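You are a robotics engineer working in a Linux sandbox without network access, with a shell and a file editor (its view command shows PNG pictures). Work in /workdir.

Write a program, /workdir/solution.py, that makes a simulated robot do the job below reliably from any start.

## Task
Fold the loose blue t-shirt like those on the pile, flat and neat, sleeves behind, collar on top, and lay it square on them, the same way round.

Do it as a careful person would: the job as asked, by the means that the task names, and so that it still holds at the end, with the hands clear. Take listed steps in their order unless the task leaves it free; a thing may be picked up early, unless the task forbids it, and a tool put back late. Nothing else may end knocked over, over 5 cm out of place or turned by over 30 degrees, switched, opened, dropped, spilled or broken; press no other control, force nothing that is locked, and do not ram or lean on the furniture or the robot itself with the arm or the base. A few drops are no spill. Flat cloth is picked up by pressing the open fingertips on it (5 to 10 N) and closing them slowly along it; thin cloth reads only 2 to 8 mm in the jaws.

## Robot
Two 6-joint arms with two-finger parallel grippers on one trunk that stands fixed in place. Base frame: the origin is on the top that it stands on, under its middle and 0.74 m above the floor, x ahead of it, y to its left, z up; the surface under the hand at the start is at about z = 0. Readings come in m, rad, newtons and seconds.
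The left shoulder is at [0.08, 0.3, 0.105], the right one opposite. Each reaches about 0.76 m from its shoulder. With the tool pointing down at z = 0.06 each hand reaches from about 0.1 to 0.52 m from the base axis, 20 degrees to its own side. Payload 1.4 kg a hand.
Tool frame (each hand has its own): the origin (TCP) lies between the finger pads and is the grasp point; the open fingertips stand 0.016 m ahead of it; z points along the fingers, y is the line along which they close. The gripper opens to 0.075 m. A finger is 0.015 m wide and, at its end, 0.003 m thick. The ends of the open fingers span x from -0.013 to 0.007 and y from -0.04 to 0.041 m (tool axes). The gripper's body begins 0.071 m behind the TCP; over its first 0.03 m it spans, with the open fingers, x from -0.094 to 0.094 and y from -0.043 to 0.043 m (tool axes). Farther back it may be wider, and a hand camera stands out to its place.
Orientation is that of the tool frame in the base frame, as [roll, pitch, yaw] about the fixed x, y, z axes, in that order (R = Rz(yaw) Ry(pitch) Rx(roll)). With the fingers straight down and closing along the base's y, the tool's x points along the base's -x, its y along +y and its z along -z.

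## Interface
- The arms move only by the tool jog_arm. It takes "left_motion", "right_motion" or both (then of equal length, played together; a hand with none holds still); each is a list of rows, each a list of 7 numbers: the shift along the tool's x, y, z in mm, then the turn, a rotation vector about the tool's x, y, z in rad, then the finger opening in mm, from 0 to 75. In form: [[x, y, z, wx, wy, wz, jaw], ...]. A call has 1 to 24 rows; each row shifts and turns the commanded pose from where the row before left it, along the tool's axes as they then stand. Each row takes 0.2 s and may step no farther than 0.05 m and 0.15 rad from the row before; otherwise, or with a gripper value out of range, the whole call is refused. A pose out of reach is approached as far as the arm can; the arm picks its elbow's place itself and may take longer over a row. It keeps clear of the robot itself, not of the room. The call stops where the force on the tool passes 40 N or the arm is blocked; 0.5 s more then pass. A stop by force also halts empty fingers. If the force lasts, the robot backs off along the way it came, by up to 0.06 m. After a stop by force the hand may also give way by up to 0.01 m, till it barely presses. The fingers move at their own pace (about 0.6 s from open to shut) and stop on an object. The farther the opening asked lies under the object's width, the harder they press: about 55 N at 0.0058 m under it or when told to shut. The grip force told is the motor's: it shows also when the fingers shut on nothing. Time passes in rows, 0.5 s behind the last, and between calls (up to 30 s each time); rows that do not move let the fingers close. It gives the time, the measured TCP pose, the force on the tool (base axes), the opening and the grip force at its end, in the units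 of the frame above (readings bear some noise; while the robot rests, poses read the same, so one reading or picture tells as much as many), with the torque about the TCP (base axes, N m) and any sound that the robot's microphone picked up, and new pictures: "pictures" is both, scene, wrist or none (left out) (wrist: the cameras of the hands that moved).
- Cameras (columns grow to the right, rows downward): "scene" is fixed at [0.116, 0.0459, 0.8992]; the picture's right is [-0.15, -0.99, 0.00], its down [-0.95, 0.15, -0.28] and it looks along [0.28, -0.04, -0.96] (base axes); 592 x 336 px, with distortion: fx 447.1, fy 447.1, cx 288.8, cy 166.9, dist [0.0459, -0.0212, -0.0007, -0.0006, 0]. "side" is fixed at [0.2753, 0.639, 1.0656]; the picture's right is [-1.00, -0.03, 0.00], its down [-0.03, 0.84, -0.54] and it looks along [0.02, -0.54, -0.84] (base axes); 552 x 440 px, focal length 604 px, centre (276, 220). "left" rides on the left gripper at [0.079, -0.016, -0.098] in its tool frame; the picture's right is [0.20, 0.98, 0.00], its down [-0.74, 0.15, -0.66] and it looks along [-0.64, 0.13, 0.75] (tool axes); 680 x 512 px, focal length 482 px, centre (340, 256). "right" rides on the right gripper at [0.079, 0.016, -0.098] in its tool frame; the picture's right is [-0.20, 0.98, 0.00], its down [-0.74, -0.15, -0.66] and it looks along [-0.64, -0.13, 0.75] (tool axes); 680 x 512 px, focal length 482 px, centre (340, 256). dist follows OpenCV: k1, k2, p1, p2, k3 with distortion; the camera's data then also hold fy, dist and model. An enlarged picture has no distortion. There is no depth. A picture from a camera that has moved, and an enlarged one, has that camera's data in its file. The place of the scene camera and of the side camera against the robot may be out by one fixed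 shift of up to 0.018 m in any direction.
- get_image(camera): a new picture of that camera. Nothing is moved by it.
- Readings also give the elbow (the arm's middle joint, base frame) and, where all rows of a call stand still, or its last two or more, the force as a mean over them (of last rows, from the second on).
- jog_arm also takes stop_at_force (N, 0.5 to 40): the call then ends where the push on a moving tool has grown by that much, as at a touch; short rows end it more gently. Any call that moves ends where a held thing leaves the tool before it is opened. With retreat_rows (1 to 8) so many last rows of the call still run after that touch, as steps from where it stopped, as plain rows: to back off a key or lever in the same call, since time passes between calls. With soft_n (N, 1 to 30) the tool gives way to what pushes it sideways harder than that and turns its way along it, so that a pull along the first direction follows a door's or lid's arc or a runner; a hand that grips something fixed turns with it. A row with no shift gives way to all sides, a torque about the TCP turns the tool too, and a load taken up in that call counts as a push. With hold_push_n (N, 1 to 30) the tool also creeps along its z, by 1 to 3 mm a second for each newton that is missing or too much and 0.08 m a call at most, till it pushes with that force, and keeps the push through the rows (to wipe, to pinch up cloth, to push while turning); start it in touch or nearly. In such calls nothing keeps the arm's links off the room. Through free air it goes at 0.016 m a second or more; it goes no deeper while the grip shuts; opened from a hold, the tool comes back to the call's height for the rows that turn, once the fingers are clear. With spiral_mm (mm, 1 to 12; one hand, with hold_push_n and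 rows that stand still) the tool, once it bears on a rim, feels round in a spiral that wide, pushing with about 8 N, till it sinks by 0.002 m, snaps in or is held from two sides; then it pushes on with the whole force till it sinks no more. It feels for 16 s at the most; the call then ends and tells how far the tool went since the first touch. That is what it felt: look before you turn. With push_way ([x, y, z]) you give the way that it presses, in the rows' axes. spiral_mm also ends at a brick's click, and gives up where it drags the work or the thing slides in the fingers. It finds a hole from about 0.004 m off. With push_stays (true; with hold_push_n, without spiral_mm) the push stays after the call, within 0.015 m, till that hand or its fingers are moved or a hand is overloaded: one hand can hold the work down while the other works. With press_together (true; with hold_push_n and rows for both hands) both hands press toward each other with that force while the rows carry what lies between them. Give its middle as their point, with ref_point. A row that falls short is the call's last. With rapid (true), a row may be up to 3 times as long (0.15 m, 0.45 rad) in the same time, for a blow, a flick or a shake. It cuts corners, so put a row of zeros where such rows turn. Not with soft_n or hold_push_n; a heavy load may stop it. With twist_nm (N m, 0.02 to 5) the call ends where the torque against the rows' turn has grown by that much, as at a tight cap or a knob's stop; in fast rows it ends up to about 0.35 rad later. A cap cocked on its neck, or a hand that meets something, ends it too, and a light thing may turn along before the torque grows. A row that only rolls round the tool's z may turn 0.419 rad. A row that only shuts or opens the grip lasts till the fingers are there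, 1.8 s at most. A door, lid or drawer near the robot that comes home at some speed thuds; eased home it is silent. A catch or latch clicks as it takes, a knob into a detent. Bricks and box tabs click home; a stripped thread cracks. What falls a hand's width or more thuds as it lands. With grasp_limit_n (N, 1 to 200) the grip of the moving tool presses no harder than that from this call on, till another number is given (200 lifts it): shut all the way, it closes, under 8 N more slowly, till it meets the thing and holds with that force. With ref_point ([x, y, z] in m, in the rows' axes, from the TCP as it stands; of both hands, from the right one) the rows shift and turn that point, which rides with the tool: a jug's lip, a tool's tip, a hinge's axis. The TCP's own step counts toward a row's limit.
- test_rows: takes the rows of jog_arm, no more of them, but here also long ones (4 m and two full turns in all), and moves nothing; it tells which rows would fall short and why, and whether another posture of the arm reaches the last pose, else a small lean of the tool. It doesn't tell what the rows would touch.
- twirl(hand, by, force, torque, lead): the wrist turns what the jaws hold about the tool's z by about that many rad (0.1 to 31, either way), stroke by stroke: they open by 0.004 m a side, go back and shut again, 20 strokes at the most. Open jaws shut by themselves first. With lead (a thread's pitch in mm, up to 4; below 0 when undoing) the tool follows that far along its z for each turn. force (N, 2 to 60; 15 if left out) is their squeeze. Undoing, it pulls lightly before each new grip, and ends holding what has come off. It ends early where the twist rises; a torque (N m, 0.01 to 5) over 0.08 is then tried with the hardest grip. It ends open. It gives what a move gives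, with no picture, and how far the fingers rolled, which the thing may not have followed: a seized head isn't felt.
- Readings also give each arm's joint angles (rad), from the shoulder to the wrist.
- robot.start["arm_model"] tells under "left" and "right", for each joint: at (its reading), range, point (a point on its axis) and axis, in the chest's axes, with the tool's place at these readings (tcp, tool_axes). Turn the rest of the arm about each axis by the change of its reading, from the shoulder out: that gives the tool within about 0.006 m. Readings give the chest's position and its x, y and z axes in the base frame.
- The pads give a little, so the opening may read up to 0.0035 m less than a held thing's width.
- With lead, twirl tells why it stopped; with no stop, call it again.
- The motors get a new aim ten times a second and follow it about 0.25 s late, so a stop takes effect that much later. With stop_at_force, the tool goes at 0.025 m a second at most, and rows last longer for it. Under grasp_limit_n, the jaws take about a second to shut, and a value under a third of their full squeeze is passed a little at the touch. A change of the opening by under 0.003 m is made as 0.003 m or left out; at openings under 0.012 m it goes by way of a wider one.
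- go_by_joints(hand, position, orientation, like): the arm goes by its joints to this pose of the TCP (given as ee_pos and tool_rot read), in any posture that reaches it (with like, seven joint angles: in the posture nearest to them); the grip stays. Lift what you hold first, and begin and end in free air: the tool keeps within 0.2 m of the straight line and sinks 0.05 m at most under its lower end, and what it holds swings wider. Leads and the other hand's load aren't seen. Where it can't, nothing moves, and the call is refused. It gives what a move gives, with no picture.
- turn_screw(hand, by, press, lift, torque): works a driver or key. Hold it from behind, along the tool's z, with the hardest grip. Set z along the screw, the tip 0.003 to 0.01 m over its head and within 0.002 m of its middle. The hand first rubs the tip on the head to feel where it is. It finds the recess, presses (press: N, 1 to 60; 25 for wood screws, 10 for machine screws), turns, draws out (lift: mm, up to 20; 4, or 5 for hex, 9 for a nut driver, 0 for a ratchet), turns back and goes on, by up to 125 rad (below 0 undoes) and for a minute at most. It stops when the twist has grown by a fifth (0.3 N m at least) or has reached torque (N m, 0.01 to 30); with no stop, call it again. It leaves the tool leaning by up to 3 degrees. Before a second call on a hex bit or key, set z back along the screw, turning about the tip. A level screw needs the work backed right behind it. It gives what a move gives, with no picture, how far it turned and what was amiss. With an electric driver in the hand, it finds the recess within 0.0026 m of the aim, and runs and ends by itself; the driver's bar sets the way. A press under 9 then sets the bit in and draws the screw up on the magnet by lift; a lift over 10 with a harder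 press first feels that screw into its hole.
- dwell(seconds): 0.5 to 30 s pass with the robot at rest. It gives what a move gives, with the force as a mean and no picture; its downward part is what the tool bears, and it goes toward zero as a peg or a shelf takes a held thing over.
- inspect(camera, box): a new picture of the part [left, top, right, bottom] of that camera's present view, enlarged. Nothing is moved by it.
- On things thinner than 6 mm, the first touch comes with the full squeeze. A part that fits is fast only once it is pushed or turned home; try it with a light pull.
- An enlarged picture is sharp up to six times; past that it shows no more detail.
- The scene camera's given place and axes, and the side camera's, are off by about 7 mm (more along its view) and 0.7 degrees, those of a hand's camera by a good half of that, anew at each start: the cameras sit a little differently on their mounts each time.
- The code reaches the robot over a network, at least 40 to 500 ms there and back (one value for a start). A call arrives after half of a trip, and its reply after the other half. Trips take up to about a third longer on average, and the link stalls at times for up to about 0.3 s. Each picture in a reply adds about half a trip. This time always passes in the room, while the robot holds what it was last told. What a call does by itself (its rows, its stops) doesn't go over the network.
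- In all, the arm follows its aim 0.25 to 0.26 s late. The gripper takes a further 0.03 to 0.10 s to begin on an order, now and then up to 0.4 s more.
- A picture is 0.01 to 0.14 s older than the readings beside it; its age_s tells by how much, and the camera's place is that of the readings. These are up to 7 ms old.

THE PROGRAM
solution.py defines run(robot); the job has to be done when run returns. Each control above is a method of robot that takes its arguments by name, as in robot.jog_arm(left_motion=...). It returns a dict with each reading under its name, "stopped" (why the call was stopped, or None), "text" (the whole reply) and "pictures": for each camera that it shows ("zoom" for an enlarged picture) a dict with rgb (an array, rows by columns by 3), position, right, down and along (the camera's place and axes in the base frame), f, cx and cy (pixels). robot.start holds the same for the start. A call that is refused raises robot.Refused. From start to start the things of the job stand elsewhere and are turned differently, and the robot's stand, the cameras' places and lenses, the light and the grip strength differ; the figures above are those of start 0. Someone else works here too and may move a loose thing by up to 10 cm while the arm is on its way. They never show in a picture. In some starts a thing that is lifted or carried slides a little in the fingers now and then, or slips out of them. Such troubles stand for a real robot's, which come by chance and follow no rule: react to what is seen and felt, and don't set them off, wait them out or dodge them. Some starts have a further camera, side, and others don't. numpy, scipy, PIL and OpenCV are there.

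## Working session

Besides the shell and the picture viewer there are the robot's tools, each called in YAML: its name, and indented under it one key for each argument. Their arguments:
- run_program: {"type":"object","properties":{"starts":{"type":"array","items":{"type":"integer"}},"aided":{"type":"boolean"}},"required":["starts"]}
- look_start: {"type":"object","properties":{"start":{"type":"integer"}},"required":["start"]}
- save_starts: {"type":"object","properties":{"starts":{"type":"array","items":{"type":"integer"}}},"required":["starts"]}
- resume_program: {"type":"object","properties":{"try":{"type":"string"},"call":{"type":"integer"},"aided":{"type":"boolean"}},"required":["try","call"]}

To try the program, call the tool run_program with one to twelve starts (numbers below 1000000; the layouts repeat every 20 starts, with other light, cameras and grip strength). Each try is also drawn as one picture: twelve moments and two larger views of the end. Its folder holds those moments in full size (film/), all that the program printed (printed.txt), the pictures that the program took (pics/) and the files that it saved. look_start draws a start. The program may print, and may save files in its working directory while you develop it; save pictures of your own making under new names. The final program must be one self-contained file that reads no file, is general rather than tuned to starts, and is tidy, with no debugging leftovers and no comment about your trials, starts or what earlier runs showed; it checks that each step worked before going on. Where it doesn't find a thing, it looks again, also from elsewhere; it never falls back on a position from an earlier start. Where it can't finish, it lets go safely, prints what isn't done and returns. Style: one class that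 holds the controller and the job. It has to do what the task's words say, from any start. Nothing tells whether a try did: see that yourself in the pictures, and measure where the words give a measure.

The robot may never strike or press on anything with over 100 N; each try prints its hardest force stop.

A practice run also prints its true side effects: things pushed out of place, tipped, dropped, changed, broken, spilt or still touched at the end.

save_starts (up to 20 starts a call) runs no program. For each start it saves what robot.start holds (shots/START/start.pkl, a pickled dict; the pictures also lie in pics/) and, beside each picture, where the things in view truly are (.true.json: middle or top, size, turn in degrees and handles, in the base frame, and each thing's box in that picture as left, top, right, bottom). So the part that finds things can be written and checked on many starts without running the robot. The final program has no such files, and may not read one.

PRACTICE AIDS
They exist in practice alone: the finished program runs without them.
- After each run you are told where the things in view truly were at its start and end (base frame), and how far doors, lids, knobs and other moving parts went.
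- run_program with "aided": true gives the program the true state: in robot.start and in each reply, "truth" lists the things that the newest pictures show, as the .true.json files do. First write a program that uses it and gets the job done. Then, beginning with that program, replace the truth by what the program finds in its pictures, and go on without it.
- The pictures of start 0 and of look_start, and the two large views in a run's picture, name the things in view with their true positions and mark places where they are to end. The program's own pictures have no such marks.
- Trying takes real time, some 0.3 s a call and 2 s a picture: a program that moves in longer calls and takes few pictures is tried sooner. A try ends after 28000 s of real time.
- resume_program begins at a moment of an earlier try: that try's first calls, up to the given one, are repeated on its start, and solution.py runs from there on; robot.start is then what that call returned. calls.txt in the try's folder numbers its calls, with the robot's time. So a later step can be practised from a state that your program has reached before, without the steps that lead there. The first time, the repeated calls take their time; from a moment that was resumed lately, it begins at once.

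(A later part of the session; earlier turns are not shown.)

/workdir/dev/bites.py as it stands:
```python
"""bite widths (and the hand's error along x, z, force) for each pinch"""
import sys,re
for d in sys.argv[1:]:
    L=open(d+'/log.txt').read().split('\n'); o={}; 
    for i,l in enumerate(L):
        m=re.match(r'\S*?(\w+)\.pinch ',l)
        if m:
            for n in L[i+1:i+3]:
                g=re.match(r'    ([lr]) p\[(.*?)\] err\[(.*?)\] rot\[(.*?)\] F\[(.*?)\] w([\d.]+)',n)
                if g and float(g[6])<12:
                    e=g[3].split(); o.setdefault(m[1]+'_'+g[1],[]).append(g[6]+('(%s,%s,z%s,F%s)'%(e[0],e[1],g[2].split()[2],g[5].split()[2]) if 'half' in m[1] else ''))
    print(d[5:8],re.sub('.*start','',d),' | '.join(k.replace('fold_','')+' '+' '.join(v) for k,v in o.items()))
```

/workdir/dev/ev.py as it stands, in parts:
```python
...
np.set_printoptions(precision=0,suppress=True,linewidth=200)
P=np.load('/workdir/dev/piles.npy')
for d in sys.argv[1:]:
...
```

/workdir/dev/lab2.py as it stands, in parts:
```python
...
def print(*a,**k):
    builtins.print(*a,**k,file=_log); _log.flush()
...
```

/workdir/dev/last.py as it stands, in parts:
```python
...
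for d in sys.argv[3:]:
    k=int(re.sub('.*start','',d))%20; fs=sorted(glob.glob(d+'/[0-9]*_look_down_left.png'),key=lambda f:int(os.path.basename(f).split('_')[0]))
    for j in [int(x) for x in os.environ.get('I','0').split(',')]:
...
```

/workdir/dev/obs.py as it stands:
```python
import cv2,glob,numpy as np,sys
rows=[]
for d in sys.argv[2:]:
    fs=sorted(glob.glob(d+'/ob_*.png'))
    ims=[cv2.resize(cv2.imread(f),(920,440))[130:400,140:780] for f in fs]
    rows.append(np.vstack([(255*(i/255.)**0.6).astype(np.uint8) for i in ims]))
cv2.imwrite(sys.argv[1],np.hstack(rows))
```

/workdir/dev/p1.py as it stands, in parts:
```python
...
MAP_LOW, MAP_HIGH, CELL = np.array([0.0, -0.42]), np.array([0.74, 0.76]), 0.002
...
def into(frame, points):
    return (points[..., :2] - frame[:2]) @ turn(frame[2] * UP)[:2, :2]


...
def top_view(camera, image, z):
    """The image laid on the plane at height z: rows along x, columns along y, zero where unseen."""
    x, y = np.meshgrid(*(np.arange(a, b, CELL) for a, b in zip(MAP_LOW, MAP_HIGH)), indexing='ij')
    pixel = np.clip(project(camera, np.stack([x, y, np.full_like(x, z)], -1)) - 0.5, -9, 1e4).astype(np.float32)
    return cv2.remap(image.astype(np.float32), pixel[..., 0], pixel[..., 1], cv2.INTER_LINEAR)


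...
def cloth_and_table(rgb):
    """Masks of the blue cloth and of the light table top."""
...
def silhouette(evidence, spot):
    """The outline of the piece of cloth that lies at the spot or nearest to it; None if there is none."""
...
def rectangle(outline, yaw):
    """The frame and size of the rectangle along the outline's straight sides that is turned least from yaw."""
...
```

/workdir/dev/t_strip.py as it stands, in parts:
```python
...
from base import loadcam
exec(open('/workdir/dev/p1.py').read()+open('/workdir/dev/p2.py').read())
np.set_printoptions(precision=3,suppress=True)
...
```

View /tmp/a.png

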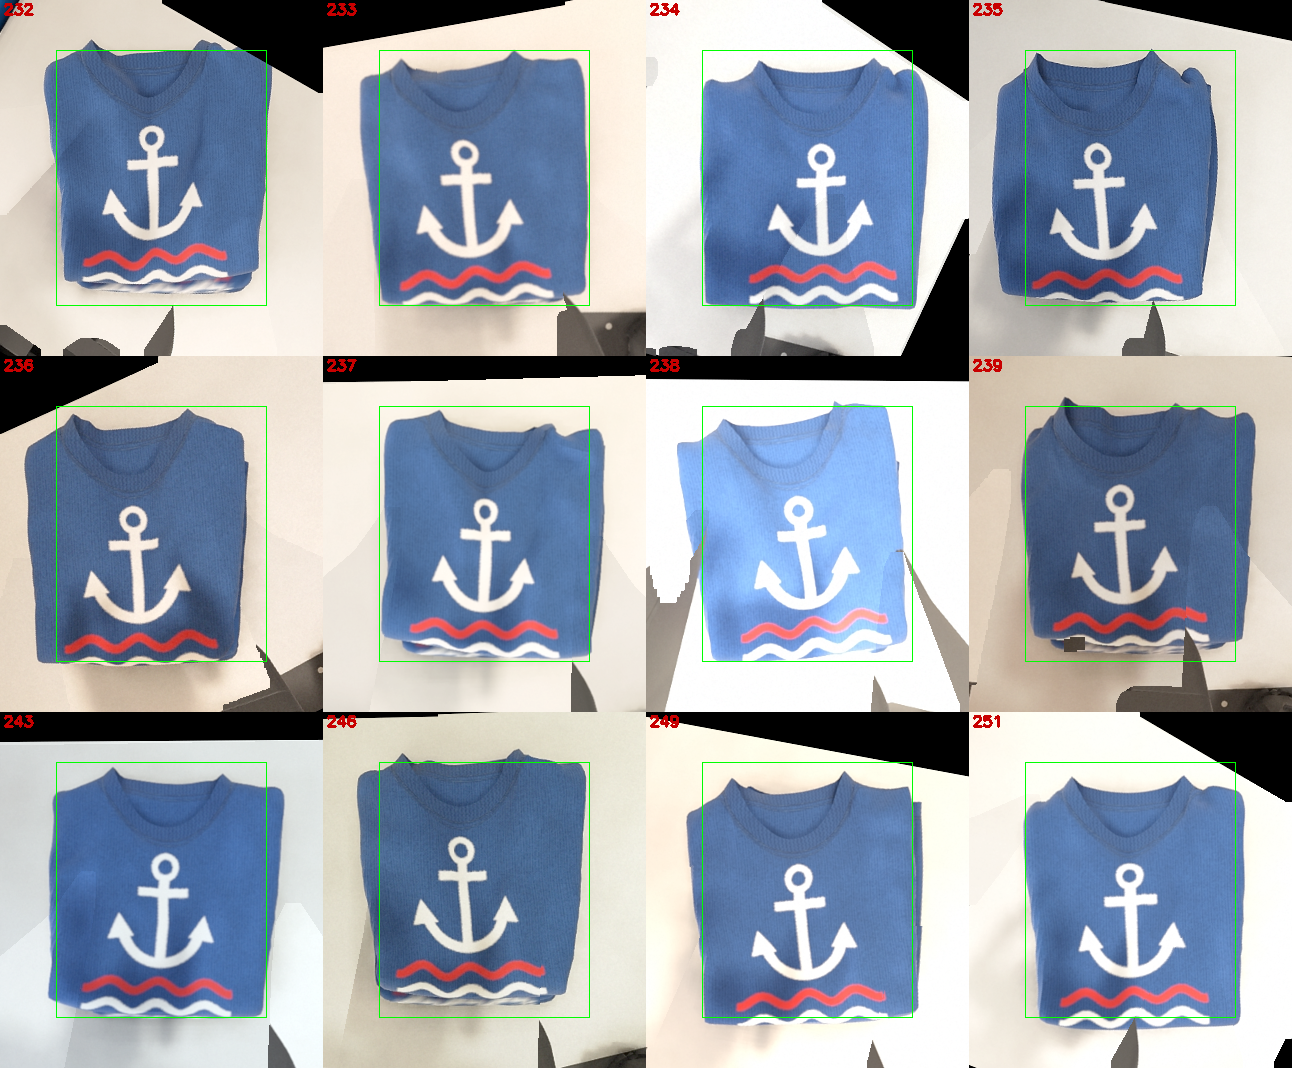

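```bash
cd /workdir; for s in 237 239 249; do echo == $s; grep -n -B14 -A12 "^STOP" runs/033_start$s/log.txt | cut -c1-170; done | head -150; python3 dev/stage.py runs/033_* 2>&1 | cut -c1-220
```

```text
== 237
176-    l p[366 262 252] err[ 1  4 -2] rot[ 1 -1 -1] F[2 2 4] w0.0
177-see_folded.look_down.go rt781 t213.9 
178-    l p[366 261 253] err[ 1  3 -1] rot[ 0 -1  0] F[0 1 0] w75.0
179-folded [0.382 0.232 0.019] [0.22  0.198]
180-see_folded.look_down.go rt786 t217.8 
181-    l p[246 474 249] err[-2 -1 -5] rot[0 0 0] F[2 3 3] w0.0
182-see_folded.look_down.go rt788 t219.1 
183-    l p[246 472 249] err[-2 -2 -4] rot[0 0 0] F[1 4 3] w74.5
184-folded [ 0.274  0.473 -0.031] [0.219 0.185]
185-staged {'name': 'blue t-shirt', 'centre': [0.377, 0.234, 0.013], 'corners': [[0.476, 0.149, 0.036], [0.469, 0.332, 0.006], [0.277, 0.323, 0.015], [0.285, 0.14, 0.004]
186-pinch.hover.go rt796 t225.4 
187-    l p[343 326  90] err[ 0  1 -1] rot[ 0 -1  1] F[-6  0 -1] w66.5
188-drag.pinch.press rt810 t228.4 
189-    l p[342 328  29] err[-1  3  8] rot[ 1 -1 -1] F[-1 -2 13] w66.1
190:STOP stopped in row 4 (left hand): the force on the tool passed its limit at 40 N (the readings are from after the stop); the commanded pose is now the measured one [
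191-drag.drag.pinch rt829 t230.3 
192-    l p[344 324  23] err[-1  4  3] rot[ 0 -1 -1] F[-1 -1  1] w54.1
193-drag.drag.let_go rt848 t232.5 
194-    l p[341 339  93] err[ 3 -1  1] rot[ 0 -1  0] F[ 1 -2 -4] w40.2
195-see_folded.look_down.go rt852 t236.3 
196-    l p[365 253 254] err[-2  0  0] rot[ 1  0 -1] F[4 0 4] w0.0
197-see_folded.look_down.go rt854 t238.0 
198-    l p[365 252 255] err[-2 -1  1] rot[0 0 0] F[0 1 1] w75.0
199-folded [0.381 0.237 0.029] [0.219 0.196]
200-staged {'name': 'blue t-shirt', 'centre': [0.375, 0.238, 0.013], 'corners': [[0.475, 0.155, 0.037], [0.467, 0.336, 0.005], [0.274, 0.328, 0.014], [0.283, 0.143, 0.004
201-pinch.hover.go rt861 t243.6 
202-    l p[344 327  93] err[2 0 2] rot[0 0 1] F[2 1 4] w70.9
== 239
161-fold_half.take_shoulders.pinch rt502 t165.7 
162-    l p[514   6  28] err[ 2 -6  6] rot[-5 -8  1] F[-6  4  2] w52.1
163-    r p[ 490 -166   28] err[ 4 -3  6] rot[ 0 -1  0] F[ 9 -4  7] w52.1
164-fold_half.take_shoulders.pinch rt533 t168.3 
165-    l p[488   6  27] err[ 4 -4 11] rot[-3 -2  0] F[-4  3  4] w3.8
166-    r p[ 468 -147   24] err[ 7 -1  8] rot[ 0 -2 -1] F[ 6 -1  8] w0.0
167-fold_half.take_shoulders.let_go rt605 t174.8 
168-    r p[ 474 -150   62] err[5 2 6] rot[ 0 -2  0] F[-4  1 -2] w30.4
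169-pinch.hover.go rt614 t175.6 
170-    r p[ 495 -166   74] err[ 7 -1  5] rot[ 0 -2  0] F[-7 -2 -1] w70.3
171-take_shoulders.pinch.press rt636 t178.4 
172-    r p[ 488 -168   29] err[ 0 -3  5] rot[ 0 -1  0] F[-1  1  8] w70.3
173-fold_half.take_shoulders.pinch rt648 t179.8 
174-    r p[ 486 -164   28] err[ 2 -2  5] rot[ 0 -1  0] F[ 7 -4  8] w58.1
175:STOP stopped in row 5 (right hand): the force on the tool passed its limit at 40 N (the readings are from after the stop); the commanded pose is now the measured one 
176-fold_half.take_shoulders.pinch rt669 t182.1 
177-    r p[ 485 -164   25] err[ 28 -21  10] rot[-1 -2 -1] F[ 0 -1  0] w25.1
178-fold_half.take_shoulders.let_go rt684 t184.1 
179-    r p[ 498 -167   69] err[5 2 4] rot[ 0 -2  0] F[-3  1 -2] w30.0
180-fold_half.take_shoulders.let_go rt697 t186.1 
181-    l p[508   6  88] err[10 -2 23] rot[-7 -8  3] F[ 9 -4  1] w29.6
182-find_shirt.park.go rt701 t190.8 
183-    l p[226 475 132] err[  6   5 -18] rot[-3 -3  0] F[3 2 3] w74.9
184-    r p[ 296 -300  130] err[-4  0  0] rot[ 0  1 -1] F[4 0 2] w74.9
185-shirt [ 0.094 -0.013 -0.156] 0.85
186-pinch.hover.go rt706 t195.8 
187-    l p[501   6  97] err[ 2 -6 29] rot[-4 -3 -1] F[-9  3 -3] w63.8
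--
194-    r p[ 481 -159   28] err[ 6 -1  6] rot[ 0 -1  0] F[ 8 -3  6] w51.7
195-fold_half.take_shoulders.pinch rt745 t202.7 
196-    l p[477   4  36] err[ 0 -5 20] rot[-3 -1  0] F[-10   5   0] w0.0
197-    r p[ 457 -142   25] err[8 0 9] rot[ 1 -2  0] F[ 5 -2  7] w1.5
198-fold_half.take_shoulders.let_go rt767 t204.5 
199-    l p[496  10  79] err[ 9 -2 23] rot[-6 -6  2] F[ 5 -2 -1] w29.6
200-pinch.hover.go rt776 t205.4 
201-    l p[504   7  91] err[ 8 -4 23] rot[-4 -3  0] F[ 6 -3 -1] w69.5
202-take_shoulders.pinch.press rt809 t208.2 
203-    l p[510   3  48] err[12 -7 23] rot[-7 -8  1] F[-4  2  0] w69.5
204-fold_half.take_shoulders.pinch rt829 t209.5 
205-    l p[476   1  38] err[-16  -8  15] rot[-4 -1 -1] F[-9  4 -1] w57.8
206-fold_half.take_shoulders.pinch rt869 t212.1 
207-    l p[476   3  31] err[ 0 -4 16] rot[-2  0  0] F[-3  2  1] w2.3
208:STOP stopped in row 7 (right hand): the held thing left the tool; the commanded pose is now the measured one [(array([ 0.51,  1.02,  0.  ,  0.66,  1.  ,  1.16, -0.79]
209-fold_half.lay_over.carry rt910 t216.3 
210-    l p[539 -10  56] err[-39   3  18] rot[-1  9 -1] F[ 3 -1  1] w2.3
211-    r p[ 521 -151   37] err[-39   7  -1] rot[ 1 10  1] F[0 0 0] w0.0
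212-fold_half.lay_over.let_go rt925 t218.5 
213-    l p[550 -10  98] err[ 1  1 -8] rot[-3 -4  2] F[ 2 -1 -1] w30.0
214-    r p[ 535 -151   90] err[4 1 3] rot[ 0 -1  0] F[-2  1 -4] w30.0
215-find_shirt.park.go rt929 t223.2 
216-    l p[219 468 152] err[-1 -2  2] rot[0 0 0] F[2 3 2] w74.9
217-    r p[ 299 -301  129] err[-1 -1 -1] rot[0 0 0] F[4 1 1] w74.9
218-shirt [ 0.151  0.011 -0.246] 0.86
219-shove.hover.go rt934 t227.8 
220-    l p[220 -11  78] err[ 1 -5  6] rot[-1 -1 -1] F[-4  6 -2] w74.9
== 249
121-sides {'name': 'blue t-shirt', 'centre': [0.313, -0.035, 0.008], 'corners': [[0.508, 0.04, 0.004], [0.104, 0.082, 0.006], [0.074, -0.096, 0.014], [0.486, -0.148, 0.01
122-shirt [ 0.08  -0.008 -0.1  ] 0.9
123-pinch.hover.go rt388 t146.3 
124-    l p[503  40  73] err[-1 -2  5] rot[ 0 -1  0] F[-12   4  -3] w63.9
125-    r p[ 486 -140   72] err[-3  1  3] rot[0 0 1] F[-9 -2 -3] w64.3
126-take_shoulders.pinch.press rt396 t149.8 
127-    l p[509  35  26] err[ 4 -6  3] rot[-2 -3 -1] F[-2  2  1] w63.9
128-    r p[ 489 -139   30] err[0 2 6] rot[ 0 -1  1] F[-6 -1  6] w64.3
129-fold_half.take_shoulders.pinch rt407 t151.3 
130-    l p[489  38  23] err[-11  -1   1] rot[ 0  1 -1] F[-5  4  2] w52.0
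131-    r p[ 487 -137   29] err[4 1 7] rot[ 1 -1  0] F[ 8 -2  7] w51.7
132-fold_half.take_shoulders.pinch rt430 t154.1 
133-    l p[480  33  18] err[-4  1  2] rot[0 2 1] F[10 -3  7] w6.6
134-    r p[ 467 -123   24] err[9 2 9] rot[ 1 -2 -1] F[8 0 8] w3.2
135:STOP stopped in row 6 (right hand): the held thing left the tool; the commanded pose is now the measured one [(array([ 0.46,  0.92,  0.  ,  0.87,  1.01,  1.15, -0.73]
136-fold_half.lay_over.carry rt463 t158.1 
137-    l p[518  31  29] err[-65   8  -8] rot[ 2 17  0] F[2 0 1] w4.0
138-    r p[ 510 -129   36] err[-60   4  -2] rot[ 1 15  0] F[ 0  0 -1] w0.0
139-fold_half.lay_over.let_go rt477 t160.5 
140-    l p[530  27  77] err[ 0 -2 -4] rot[-1 -2  1] F[-5  2 -3] w30.4
141-    r p[ 525 -129   96] err[4 1 9] rot[ 0 -2  0] F[-10  -2  -2] w30.0
142-find_shirt.park.go rt480 t165.4 
143-    l p[219 468 151] err[-1 -2  1] rot[0 1 0] F[3 3 3] w75.0
144-    r p[ 297 -300  129] err[-3  0 -1] rot[ 0  1 -1] F[4 1 2] w74.8
145-shirt [ 0.117  0.005 -0.132] 0.89
146-pinch.hover.go rt485 t170.7 
147-    l p[543  34  74] err[ 2 -4  7] rot[-1 -1  0] F[-10   2  -2] w64.0
232 |   -2 w 188 163 |   -2 w 171 177 L 202 hem  22   7  -3 sk  -5 z 44 |   -5 w 172 174 L 204 hem  23   7  -6 sk  -2 z 47 |    8 w 185 166 L 193 hem  15  -8  -7 sk   2 z 85
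233 |   -2 w 188 166 |    3 w 174 176 L 205 hem  24  13 -10 sk   2 z 50 |    1 w 170 174 L 204 hem  20   9  -3 sk   1 z 47 |    8 w 178 176 L 201 hem  19   3 -12 sk  11 z 81
234 |    3 w 189 179 |   -6 w 174 187 L 215 hem  34  25  -6 sk   3 z 38 |   -6 w 174 183 L 215 hem  35  22  -7 sk  -0 z 39 |   -4 w 186 187 L 205 hem  36  11 -16 sk  18 z 86
235 |   -1 w 181 173 |    9 w 167 176 L 198 hem  10  22  -4 sk  -8 z 47 |    9 w 167 175 L 200 hem  10  21  -3 sk -12 z 44 |    8 w 188 176 L 196 hem  12  19 -15 sk   5 z 82
236 |    1 w 194 148 |   -2 w 172 162 L 199 hem  21  21  -2 sk  -3 z 47 |   -0 w 173 159 L 199 hem  22  16  -1 sk -11 z 39 |   -2 w 175 164 L 194 hem  17  15 -10 sk  -1 z 85
237 |   -1 w 181 173 |  -10 w 179 185 L 204 hem  22   8  -3 sk   1 z 44 |  -11 w 181 185 L 203 hem  20   9  -4 sk   1 z 42 |    5 w 190 186 L 183 hem  14  -5  -7 sk  22 z 87
238 |    2 w 189 169 |   -4 w 173 178 L 206 hem  25  14  -2 sk   5 z 42 |   -7 w 176 177 L 206 hem  27  12   1 sk  -1 z 40 |   -5 w 175 177 L 197 hem  24   6  -6 sk  14 z 86
239 |   -5 w 191 166 |    5 w 188 175 L 202 hem  22  22  -7 sk   4 z 43 |    6 w 179 172 L 201 hem  21  20  -3 sk   1 z 45 |   10 w 187 177 L 191 hem  15  18 -20 sk  19 z 87
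243 |    5 w 191 176 |   -8 w 186 176 L 205 hem  26  -9   5 sk   7 z 50 |   -9 w 186 174 L 205 hem  25  -6   3 sk   6 z 45 |   -5 w 200 175 L 200 hem  21  -4 -14 sk  20 z 86
246 |   -4 w 192 152 |   -1 w 165 166 L 200 hem  21  19  -4 sk  11 z 48 |   -2 w 167 165 L 201 hem  21  13  -0 sk   8 z 41 |    3 w 179 165 L 196 hem  19   8 -11 sk  15 z 86
249 |    2 w 189 180 |    4 w 180 186 L 199 hem  14  14  -0 sk -12 z 42 |   -1 w 180 183 L 199 hem  16  14  -1 sk -10 z 42 |   12 w 205 188 L 196 hem  16   7 -12 sk   4 z 82
251 |    0 w 184 172 |   -7 w 170 177 L 208 hem  29   3  -4 sk   0 z 44 |   -3 w 162 175 L 209 hem  29   0   1 sk  -3 z 40 |    4 w 175 177 L 200 hem  28  -4 -15 sk  17 z 85
neck v, top w, low w, neck-low, neck-hem, hem skew, hem v, fold skew, z
sides [ -0. 188. 168. 421. 412.  15.   1.   9.  29.] [ 3.  4. 10.  2.  3. 12.  2.  5.  3.]
half [ -2. 175. 177. 204.  23.  13.  -3.   0.  45.] [5. 7. 7. 5. 6. 9. 4. 6. 3.]
staged [ -2. 174. 175. 204.  22.  12.  -2.  -2.  43.] [6. 7. 7. 4. 6. 8. 3. 6. 3.]
laid [  4. 185. 176. 196.  20.   6. -12.  12.  85.] [6. 9. 8. 5. 7. 9. 4. 7. 2.]
```

```bash
cd /workdir; python3 dev/obs.py /tmp/b1.png runs/033_start233 runs/033_start238 ; python3 dev/obs.py /tmp/b2.png runs/033_start243 runs/033_start249; python3 -c "
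import cv2,numpy as np
cv2.imwrite('/tmp/b.png',np.vstack([cv2.imread('/tmp/b1.png'),cv2.imread('/tmp/b2.png')]))"; grep "^laid" runs/033_start249/log.txt | tail -1; grep "^piles" runs/033_start249/log.txt | tail -1
```

```text
laid {'name': 'blue t-shirt', 'centre': [0.301, 0.445, 0.052], 'corners': [[0.403, 0.347, 0.051], [0.383, 0.557, 0.049], [0.198, 0.531, 0.059], [0.214, 0.346, 0.047]], 'top_z': 0.07, 'own_corners': [[0.391, 0.509, 0.048], [0.393, 0.368, 0.047], [0.333, 0.478, 0.051], [0.331, 0.426, 0.046]], 'lies_open': 0.29, 'neck': [0.408, 0.466, 0.044]}
piles [([0.313, 0.448, 0.031], -87.0), ([0.313, 0.441, 0.01], -90.0)]
```

View /tmp/b.png

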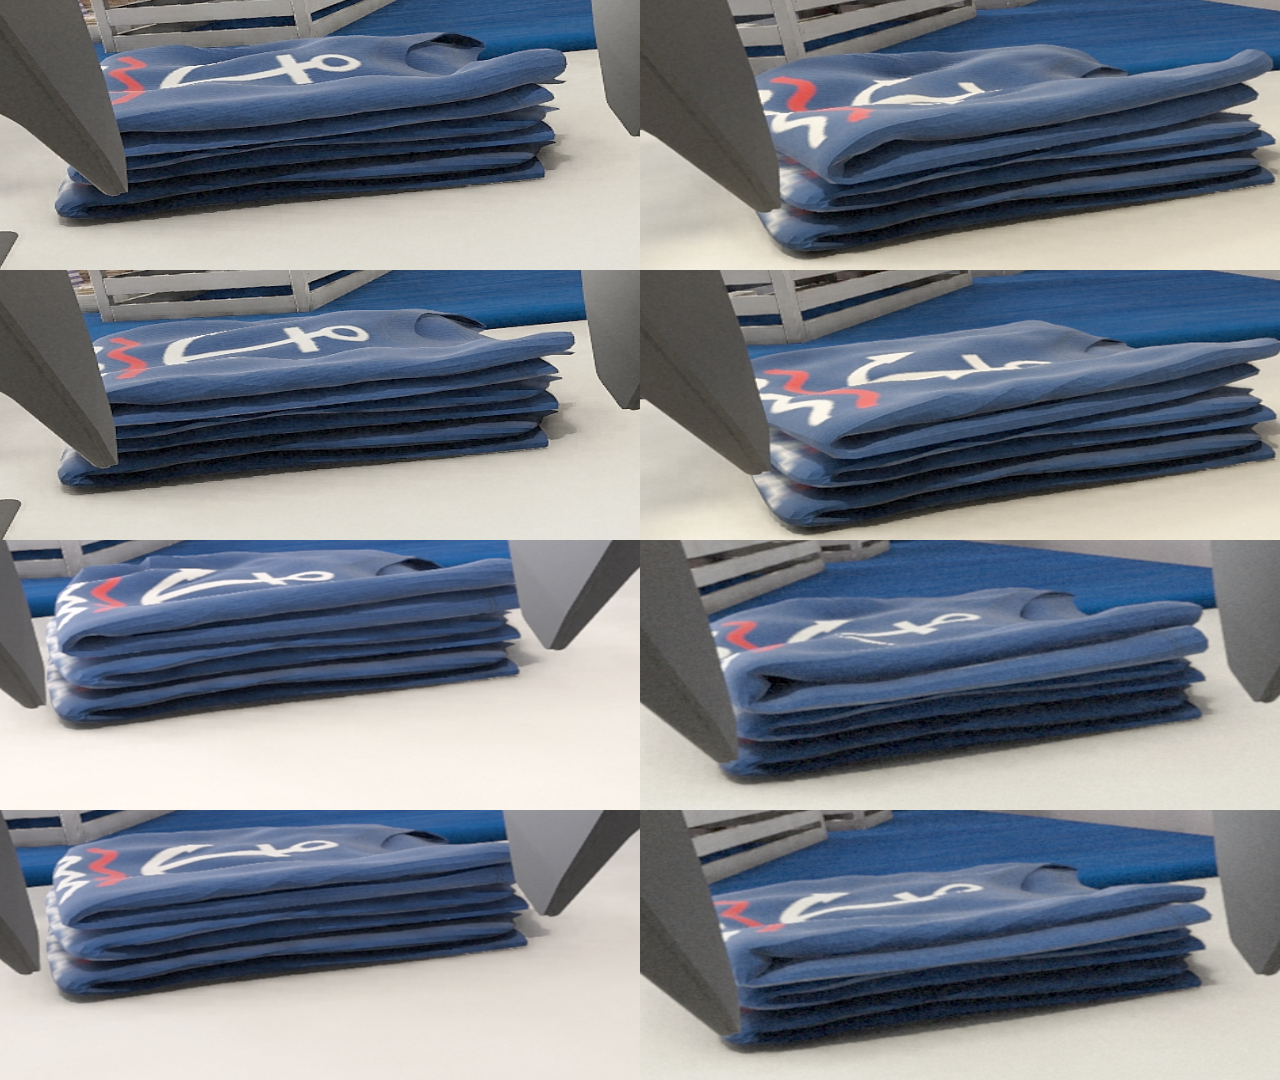

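```bash
cd /workdir; grep -n "^shirt\|^cal\|strayed\|^folded\|^STOP" runs/033_start239/log.txt | cut -c1-330; sed -n 148,164p runs/033_start239/log.txt | cut -c1-200;  sed -n 186,194p runs/033_start239/log.txt | cut -c1-200; sed -n 218,275p runs/033_start239/log.txt | cut -c1-150; python3 dev/bites.py runs/033_* | cut -c1-200
```

```text
4:shirt [ 0.155 -0.141  0.246] 0.91
20:shirt [0.122 0.015 0.017] 0.86
36:shirt [0.096 0.005 0.128] 0.88
52:shirt [ 0.127  0.036 -0.079] 0.88
68:shirt [0.087 0.019 0.005] 0.87
75:calibrate.park.go rt143 t66.4 
83:calibrate.park.go rt153 t76.9 
85:cal [0.978 1.    1.    0.883 1.    1.    0.916]
89:shirt [0.084 0.035 0.039] 0.94
104:shirt [0.083 0.031 0.052] 0.92
105:shirt [0.083 0.031 0.052] 0.92
121:shirt [ 0.082  0.005 -0.047] 0.92
137:shirt [ 0.087 -0.015 -0.153] 0.9
152:shirt [ 0.089 -0.012 -0.155] 0.87
154:shirt [ 0.089 -0.012 -0.155] 0.87
175:STOP stopped in row 5 (right hand): the force on the tool passed its limit at 40 N (the readings are from after the stop); the commanded pose is now the measured one [(array([ 0.21,  0.65,  0.  ,  1.39,  0.88,  1.1 , -0.7 ]), [-0.3, -0.2, 1.0])] 
185:shirt [ 0.094 -0.013 -0.156] 0.85
208:STOP stopped in row 7 (right hand): the held thing left the tool; the commanded pose is now the measured one [(array([ 0.51,  1.02,  0.  ,  0.66,  1.  ,  1.16, -0.79]), [0.1, -0.3, -0.4]), (array([ 0.26,  0.56,  0.  ,  1.52,  0.58,  1.21, -0.71]), [0.4, 0.5, 0.1])] 
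218:shirt [ 0.151  0.011 -0.246] 0.86
229:shirt [ 0.098 -0.012 -0.125] 0.87
257:folded [ 0.278 -0.02   3.015] [0.223 0.203]
267:folded [ 0.256  0.43  -0.012] [0.22  0.188]
280:folded [0.306 0.01  0.053] [0.218 0.204]
293:folded [0.377 0.192 0.049] [0.217 0.203]
298:folded [ 0.255  0.43  -0.003] [0.22  0.186]
fold_side.lay_flap.let_go rt472 t153.5 
    r p[435 -18  94] err[ -6  -3 -16] rot[ 4 -5 -1] F[ 2  0 -3] w30.4
find_shirt.park.go rt474 t155.9 
    r p[ 298 -302  132] err[-2 -2  2] rot[ 0  1 -1] F[3 1 2] w74.5
shirt [ 0.089 -0.012 -0.155] 0.87
sides {'name': 'blue t-shirt', 'centre': [0.321, -0.049, 0.008], 'corners': [[0.518, 0.017, 0.007], [0.114, 0.07, 0.011], [0.078, -0.092, 0.013], [0.489, -0.172, 0.005]], 'top_z': 0.031, 'own_corners'
shirt [ 0.089 -0.012 -0.155] 0.87
pinch.hover.go rt481 t161.2 
    l p[517   7  76] err[ 1 -8  8] rot[-1 -1 -1] F[-10   3  -3] w63.8
    r p[ 495 -167   74] err[4 0 6] rot[ 0 -2  0] F[-8 -1 -2] w63.5
take_shoulders.pinch.press rt491 t164.2 
    l p[520   7  29] err[ 2 -7  5] rot[-5 -9  2] F[-9  3  2] w63.8
    r p[ 491 -167   29] err[0 0 5] rot[ 0 -1  1] F[ 2 -2  9] w63.5
fold_half.take_shoulders.pinch rt502 t165.7 
    l p[514   6  28] err[ 2 -6  6] rot[-5 -8  1] F[-6  4  2] w52.1
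    r p[ 490 -166   28] err[ 4 -3  6] rot[ 0 -1  0] F[ 9 -4  7] w52.1
fold_half.take_shoulders.pinch rt533 t168.3 
pinch.hover.go rt706 t195.8 
    l p[501   6  97] err[ 2 -6 29] rot[-4 -3 -1] F[-9  3 -3] w63.8
    r p[ 486 -161   76] err[6 1 8] rot[ 0 -2  0] F[-8 -1 -2] w63.8
take_shoulders.pinch.press rt716 t198.7 
    l p[509   0  49] err[  8 -11  25] rot[-7 -8  0] F[-7  3  0] w63.8
    r p[ 482 -161   29] err[2 0 5] rot[ 0 -1  0] F[ 3 -1  8] w63.8
fold_half.take_shoulders.pinch rt722 t200.1 
    l p[486   2  41] err[-9 -8 19] rot[-5 -3 -1] F[-3  2  1] w52.1
    r p[ 481 -159   28] err[ 6 -1  6] rot[ 0 -1  0] F[ 8 -3  6] w51.7
shirt [ 0.151  0.011 -0.246] 0.86
shove.hover.go rt934 t227.8 
    l p[220 -11  78] err[ 1 -5  6] rot[-1 -1 -1] F[-4  6 -2] w74.9
fold_half.shove.press rt946 t230.6 
    l p[218  -8  26] err[-1 -3  4] rot[ 0 -1 -1] F[ 0 -2  7] w74.9
fold_half.fold_half.shove rt971 t233.6 
    l p[163 -23  27] err[5 0 5] rot[-1 -1  0] F[ 4 -5  7] w74.9
fold_half.shove.rise rt980 t235.0 
    l p[161 -26  92] err[ 3 -4  0] rot[-1 -1  0] F[ 1 -1 -1] w74.9
find_shirt.park.go rt984 t239.2 
    l p[216 473 147] err[-4  3 -3] rot[1 1 0] F[3 2 3] w74.9
shirt [ 0.098 -0.012 -0.125] 0.87
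pinch.hover.go rt990 t244.0 
    l p[520  19  76] err[  6 -10   9] rot[-1 -2  0] F[-6  1 -1] w63.8
    r p[ 491 -149   74] err[6 3 5] rot[ 0 -2  0] F[-8 -1 -1] w63.8
take_shoulders.pinch.press rt999 t247.0 
    l p[518  20  29] err[ 2 -8  6] rot[-4 -7  1] F[-9  3  1] w63.8
    r p[ 486 -150   29] err[1 1 5] rot[ 0 -1  1] F[ 0 -1  8] w63.8
fold_half.take_shoulders.pinch rt1009 t248.3 
    l p[514  18  29] err[ 4 -8  7] rot[-4 -6  0] F[2 1 4] w52.1
    r p[ 484 -148   28] err[4 0 6] rot[ 0 -1  0] F[ 8 -3  7] w51.7
fold_half.take_shoulders.pinch rt1032 t251.0 
    l p[485  20  26] err[ 5 -5 10] rot[-2 -1  0] F[4 0 7] w5.3
    r p[ 461 -133   24] err[7 1 9] rot[ 1 -1 -1] F[ 7 -2  8] w2.7
fold_half.lay_over.carry rt1054 t253.6 
    l p[585   8  42] err[-3  2  4] rot[0 0 0] F[0 0 1] w4.9
    r p[ 559 -146   39] err[-5  0  2] rot[0 1 0] F[2 1 3] w2.7
fold_half.lay_over.carry rt1097 t258.5 
    l p[234  70  51] err[-1  0 -1] rot[0 0 1] F[-1 -1  2] w4.9
    r p[211 -86  51] err[-1 -3 -1] rot[-1  0  0] F[-1  0  3] w2.7
fold_half.lay_over.let_go rt1118 t260.5 
    l p[220  72 113] err[ 4 -1  0] rot[-1 -1  0] F[ 1  1 -3] w29.6
    r p[195 -75 114] err[2 5 2] rot[ 1 -1  0] F[ 2 -1 -3] w30.0
fold_half.park.go rt1125 t263.7 
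    r p[ 303 -301  133] err[ 3 -1  3] rot[ 0 -1  0] F[-4  0 -4] w74.9
see_folded.look_down.go rt1131 t270.3 
    l p[291   7 255] err[0 2 2] rot[ 0 -1 -1] F[-5  1 -4] w0.0
see_folded.look_down.go rt1133 t272.0 
    l p[291   7 256] err[0 2 3] rot[0 0 0] F[-1  0  0] w74.9
folded [ 0.278 -0.02   3.015] [0.223 0.203]
half {'name': 'blue t-shirt', 'centre': [0.291, -0.022, 0.016], 'corners': [[0.4, 0.052, 0.015], [0.212, 0.085, 0.035], [0.189, -0.102, 0.016], [0.372
see_folded.look_down.go rt1138 t276.0 
    l p[246 470 250] err[ 2  0 -3] rot[0 0 0] F[0 4 4] w0.0
see_folded.look_down.go rt1140 t277.8 
    l p[246 469 250] err[ 1 -1 -3] rot[0 0 0] F[0 0 0] w74.9
see_folded.look_down.go rt1142 t279.0 
    l p[232 429 255] err[-1 -3  3] rot[0 0 0] F[2 0 2] w0.0
see_folded.look_down.go rt1143 t280.3 
    l p[232 428 255] err[ 0 -4  3] rot[0 0 0] F[0 0 1] w74.5
folded [ 0.256  0.43  -0.012] [0.22  0.188]
shove.hover.go rt1150 t286.6 
    l p[273 -20  74] err[-5 -1  2] rot[-1  0 -1] F[-5  4 -1] w74.5
bring_to_pile.shove.press rt1175 t289.3 
    l p[275 -20  30] err[-4 -1  8] rot[ 0 -1 -2] F[-1  0  9] w74.5
bring_to_pile.shove rt1270 t296.9 
    l p[319  18  32] err[-1 -2 10] rot[-1 -1  1] F[ 1 -3  9] w74.5
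bring_to_pile.shove.rise rt1284 t298.3 
    l p[322  17  93] err[ 2 -3  1] rot[-1 -1 -1] F[ 0  0 -2] w74.5
033 232 lay_flap_l 2.2 | lay_flap_r 2.7 | take_shoulders_l 2.9 | take_shoulders_r 3.1 | drag_l 5.5 | tug_l 8.1
033 233 lay_flap_l 2.5 | lay_flap_r 1.9 | take_shoulders_l 4.0 | take_shoulders_r 2.5 | drag_l 7.7
033 234 lay_flap_l 2.4 | lay_flap_r 2.4 | take_shoulders_l 3.2 | take_shoulders_r 2.4 | drag_l 8.0
033 235 lay_flap_l 2.3 | lay_flap_r 2.1 | take_shoulders_l 2.5 | take_shoulders_r 1.9 | drag_l 7.3
033 236 lay_flap_l 2.5 | lay_flap_r 2.0 | take_shoulders_l 2.7 | take_shoulders_r 2.4 | drag_l 5.5
033 237 lay_flap_l 1.9 | lay_flap_r 2.9 | take_shoulders_l 2.9 | take_shoulders_r 6.5 | drag_l 6.0
033 238 lay_flap_l 2.4 | lay_flap_r 2.4 | take_shoulders_l 5.6 | take_shoulders_r 2.4 | drag_l 7.2
033 239 lay_flap_l 2.3 | lay_flap_r 2.3 | take_shoulders_l 3.8 0.0 2.3 5.3 | take_shoulders_r 0.0 1.5 2.7 | drag_l 7.2
033 243 lay_flap_l 2.4 | lay_flap_r 2.4 | take_shoulders_l 2.4 | take_shoulders_r 4.6 | drag_l 5.7 | tug_l 4.3
033 246 lay_flap_l 2.7 | lay_flap_r 2.7 | take_shoulders_l 3.3 | take_shoulders_r 2.7 | drag_l 6.9
033 249 lay_flap_l 2.4 | lay_flap_r 2.2 | take_shoulders_l 6.6 3.6 | take_shoulders_r 3.2 2.5 | drag_l 7.2
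033 251 lay_flap_l 2.0 | lay_flap_r 2.2 | take_shoulders_l 4.1 | take_shoulders_r 2.5 | drag_l 5.2
```

```bash
cd /workdir; cat dev/base.py | head -40; cat > dev/sz.py <<'E'
"""usage: sz.py runs...: the silhouette at the end, in its own rectangle and in the true pile's frame"""
import sys,glob,re,os,json; sys.path.insert(0,'/workdir/dev')
import numpy as np,cv2
exec(open('/workdir/dev/p1.py').read())
P=np.load('/workdir/dev/piles.npy'); A=[]
def load(f):
    c=json.load(open(f[:-4]+'.json')); c={k:(np.array(v) if isinstance(v,list) else v) for k,v in c.items()}; c['rgb']=cv2.imread(f)[...,::-1].copy(); return c
for d in sys.argv[1:]:
    k=int(re.sub('.*start','',d))%20; fs=sorted(glob.glob(d+'/[0-9]*_look_down_left.png'),key=lambda f:int(os.path.basename(f).split('_')[0]))
    row=[]
    for j in (1,0):
        ev=0
        for f in fs[len(fs)-2-2*j:len(fs)-2*j]:
            c=load(f); cl,tb=cloth_and_table(c['rgb']); ev=ev+top_view(c,1.0*cl-tb,0.057)
        o=silhouette(np.clip(ev,-1,1),P[k]); fr,size=rectangle(o,P[k][2]); q=into(fr,o)
        w=[np.ptp(q[np.abs(q[:,0]-u)<0.01,1])+CELL for u in (-0.08,0,0.075)]
        row+=[*size,*w]
    L=[l for l in open(d+'/log.txt') if l.startswith('folded')]
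    A.append(np.array(row)*1000); print(re.sub('.*start','',d),A[-1].round().astype(int))
print(np.mean(A,0).round(),np.std(A,0).round())
E
python3 dev/sz.py runs/033_*; python3 dev/sz.py runs/030_* | tail -1; for d in runs/033_* runs/030_*; do grep "^folded" $d/log.txt | head -1 | sed 's/.*\] \[//;s/\]//' ; done | tr '\n' '|'
```

```text
import time, json
import numpy as np, cv2
from scipy.spatial.transform import Rotation as Rot

def rpy(r): return Rot.from_euler('xyz', r).as_matrix()
def Rz(a): return Rot.from_euler('z', a).as_matrix()
DOWN = np.diag([-1.0, 1.0, -1.0])
def tool(yaw, lean=0.0, lean_dir=0.0):
    """tool pointing down, yawed; leaned so the fingers point toward lean_dir"""
    ax = np.array([np.sin(lean_dir), -np.cos(lean_dir), 0.0])
    return Rot.from_rotvec(ax*lean).as_matrix() @ Rz(yaw) @ DOWN

class Kin:
    def __init__(s, m, chest):
        keep=[0,1,3,4,5,6]
        s.at=np.array(m['at'])[keep]; s.rng=np.array(m['range'])[keep]
        s.pt=np.array(m['point'])[keep]+chest; s.ax=np.array(m['axis'])[keep]
        s.ax/=np.linalg.norm(s.ax,axis=1)[:,None]
        s.tcp=np.array(m['tcp'])+chest; s.R=np.array(m['tool_axes']).T
    def fk(s,q,full=False):
        R=np.eye(3); t=np.zeros(3); P=[];A=[]
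        for i in range(6):
            p=R@s.pt[i]+t; a=R@s.ax[i]; P.append(p);A.append(a)
            Q=cv2.Rodrigues(a*(q[i]-s.at[i]))[0]
            R=Q@R; t=Q@(t-p)+p
        p=R@s.tcp+t; T=R@s.R
        return (p,T,np.array(P),np.array(A)) if full else (p,T)
    def ik(s,p,T,q0=None,margin=0.03,it=60):
        q=np.array(s.at if q0 is None else q0,float)
        for k in range(it):
            c,C,P,A=s.fk(q,True)
            e=np.r_[p-c,0.2*cv2.Rodrigues(T@C.T)[0].ravel()]
            if np.linalg.norm(e)<2e-4: break
            J=np.r_[np.cross(A,c-P).T,0.2*A.T]
            d=J.T@np.linalg.solve(J@J.T+1e-4*np.eye(6),e)
            d*=min(1,0.4/max(1e-9,np.abs(d).max()))
            q=np.clip(q+d,s.rng[:,0]+margin,s.rng[:,1]-margin)
        return q,np.linalg.norm(e)

def project(cam,P):
232 [222 195 178 186 192 223 203 175 191 203]
233 [216 196 184 194 193 220 201 185 196 199]
234 [218 201 193 198 201 220 204 190 201 202]
235 [217 199 185 198 189 222 201 186 201 190]
236 [221 196 184 193 194 224 199 183 194 195]
237 [210 194 187 190 194 214 199 189 193 196]
238 [214 191 183 188 191 219 196 179 190 194]
239 [213 201 190 199 196 216 205 190 201 202]
243 [213 207 187 204 206 214 206 190 204 204]
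246 [221 200 178 194 199 226 204 176 195 204]
249 [213 209 193 205 207 218 208 191 204 208]
251 [216 196 184 189 194 221 197 181 192 197]
[216. 199. 185. 195. 196. 220. 202. 185. 197. 200.] [4. 5. 5. 6. 6. 4. 3. 5. 5. 5.]
[212. 185. 174. 181. 184. 218. 200. 186. 195. 197.] [10. 14. 15. 13. 14.  3.  4.  6.  3.  5.]
0.223 0.195|0.229 0.195|0.226 0.2  |0.216 0.191|0.227 0.19 |0.224 0.193|0.221 0.197|0.223 0.203|0.224 0.206|0.224 0.193|0.226 0.196|0.229 0.191|0.219 0.191 1.0 0.88|0.23 0.19 1.0 0.85|0.228 0.199 1.0 0.85|0.233 0.198 1.0 0.87|0.226 0.19  1.0 0.87|0.231 0.195 1.0 0.85|0.23  0.196 1.0 0.83|0.225 0.203 1.0 0.83|0.228 0.19  1.0 0.83|0.232 0.194 1.0 0.84|0.227 0.192 1.0 0.84|0.226 0.202 1.0 0.85|
```

```bash
cd /workdir; cat dev/cmp.py | head -30; for d in runs/033_*; do echo $d $(grep "^onpile" $d/log.txt | tail -2 | tr '\n' ' '); done; python3 dev/ev.py runs/02[789]_* 2>/dev/null | wc -l
```

```text
"""program's estimates on the pile against the truth"""
import sys,re,ast,numpy as np
np.set_printoptions(precision=0,suppress=True,linewidth=200)
P=np.load('/workdir/dev/piles.npy'); A=[]
num=lambda s:[float(x) for x in re.findall(r'-?\d+\.?\d*(?:e-?\d+)?',s)]
for d in sys.argv[1:]:
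    k=int(re.sub('.*start','',d))%20; L=open(d+'/log.txt').read().split('\n'); x,y,a=P[k]
    R=np.array([[np.cos(a),-np.sin(a)],[np.sin(a),np.cos(a)]]); f=lambda p:(np.array(p)[...,:2]-[x,y])@R*1000
    for i,l in enumerate(L):
        if l.startswith('folded '): e=num(l)
        if l.startswith('laid {'):
            t=ast.literal_eval(l[5:]); o=num(L[i-1]); c=f(t['corners']); n=f(t['neck']); m=f(t['centre'])
            top=c[c[:,0]>0].mean(0); low=c[c[:,0]<0].mean(0); rot=(top[1]-low[1])/(top[0]-low[0])
            pe=f(e[:2]); tu=(low[0]-8+n[0]+12)/2; tv=(c[:,1].min()+c[:,1].max())/2
            row=[*pe,1000*(e[2]-a),1000*e[3],1000*e[4],tu,tv,1000*rot,*m,1000*o[0]-tu,1000*o[1]-tv,1000*(o[2]-rot),500*(o[5]+o[7])-tv,500*(o[4]+o[6])-tu]; A.append(row)
            print(d[-3:],'pile err %4.0f %4.0f %4.0f size %3.0f %3.0f | true %4.0f %4.0f %4.0f centroid %4.0f %4.0f | print-true %4.0f %4.0f %4.0f | outline-true v %4.0f u %4.0f'%tuple(row))
A=np.array(A); print(A.mean(0)); print(A.std(0))
runs/033_start232 onpile [0.011 0.004] 0.01 onpile [0.013 0.003] 0.04
runs/033_start233 onpile [ 0.007 -0. ] 0.03 onpile [0.005 0.004] 0.07
runs/033_start234 onpile [-0.003 -0. ] -0.05 onpile [-0.001 -0.001] -0.03
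runs/033_start235 onpile [-0.003 0.007] -0.02 onpile [-0.001 0.009] 0.03
runs/033_start236 onpile [-0.002 0.004] -0.05 onpile [0. 0.009] -0.0
runs/033_start237 onpile [ 0.002 -0.005] -0.05 onpile [ 0.004 -0.005] -0.06
runs/033_start238 onpile [0.005 0.006] 0.06 onpile [0.006 0.009] 0.06
runs/033_start239 onpile [ 0.009 -0.003] -0.0 onpile [ 0.011 -0.003] -0.0
runs/033_start243 onpile [0.006 0.008] -0.05 onpile [0.006 0.007] -0.02
runs/033_start246 onpile [ 0.008 -0.002] -0.03 onpile [ 0.01 -0.001] -0.0
runs/033_start249 onpile [-0. 0.002] 0.04 onpile [-0. -0.001] 0.06
runs/033_start251 onpile [0.002 0.002] 0.01 onpile [ 0.002 -0.003] -0.03
50
```

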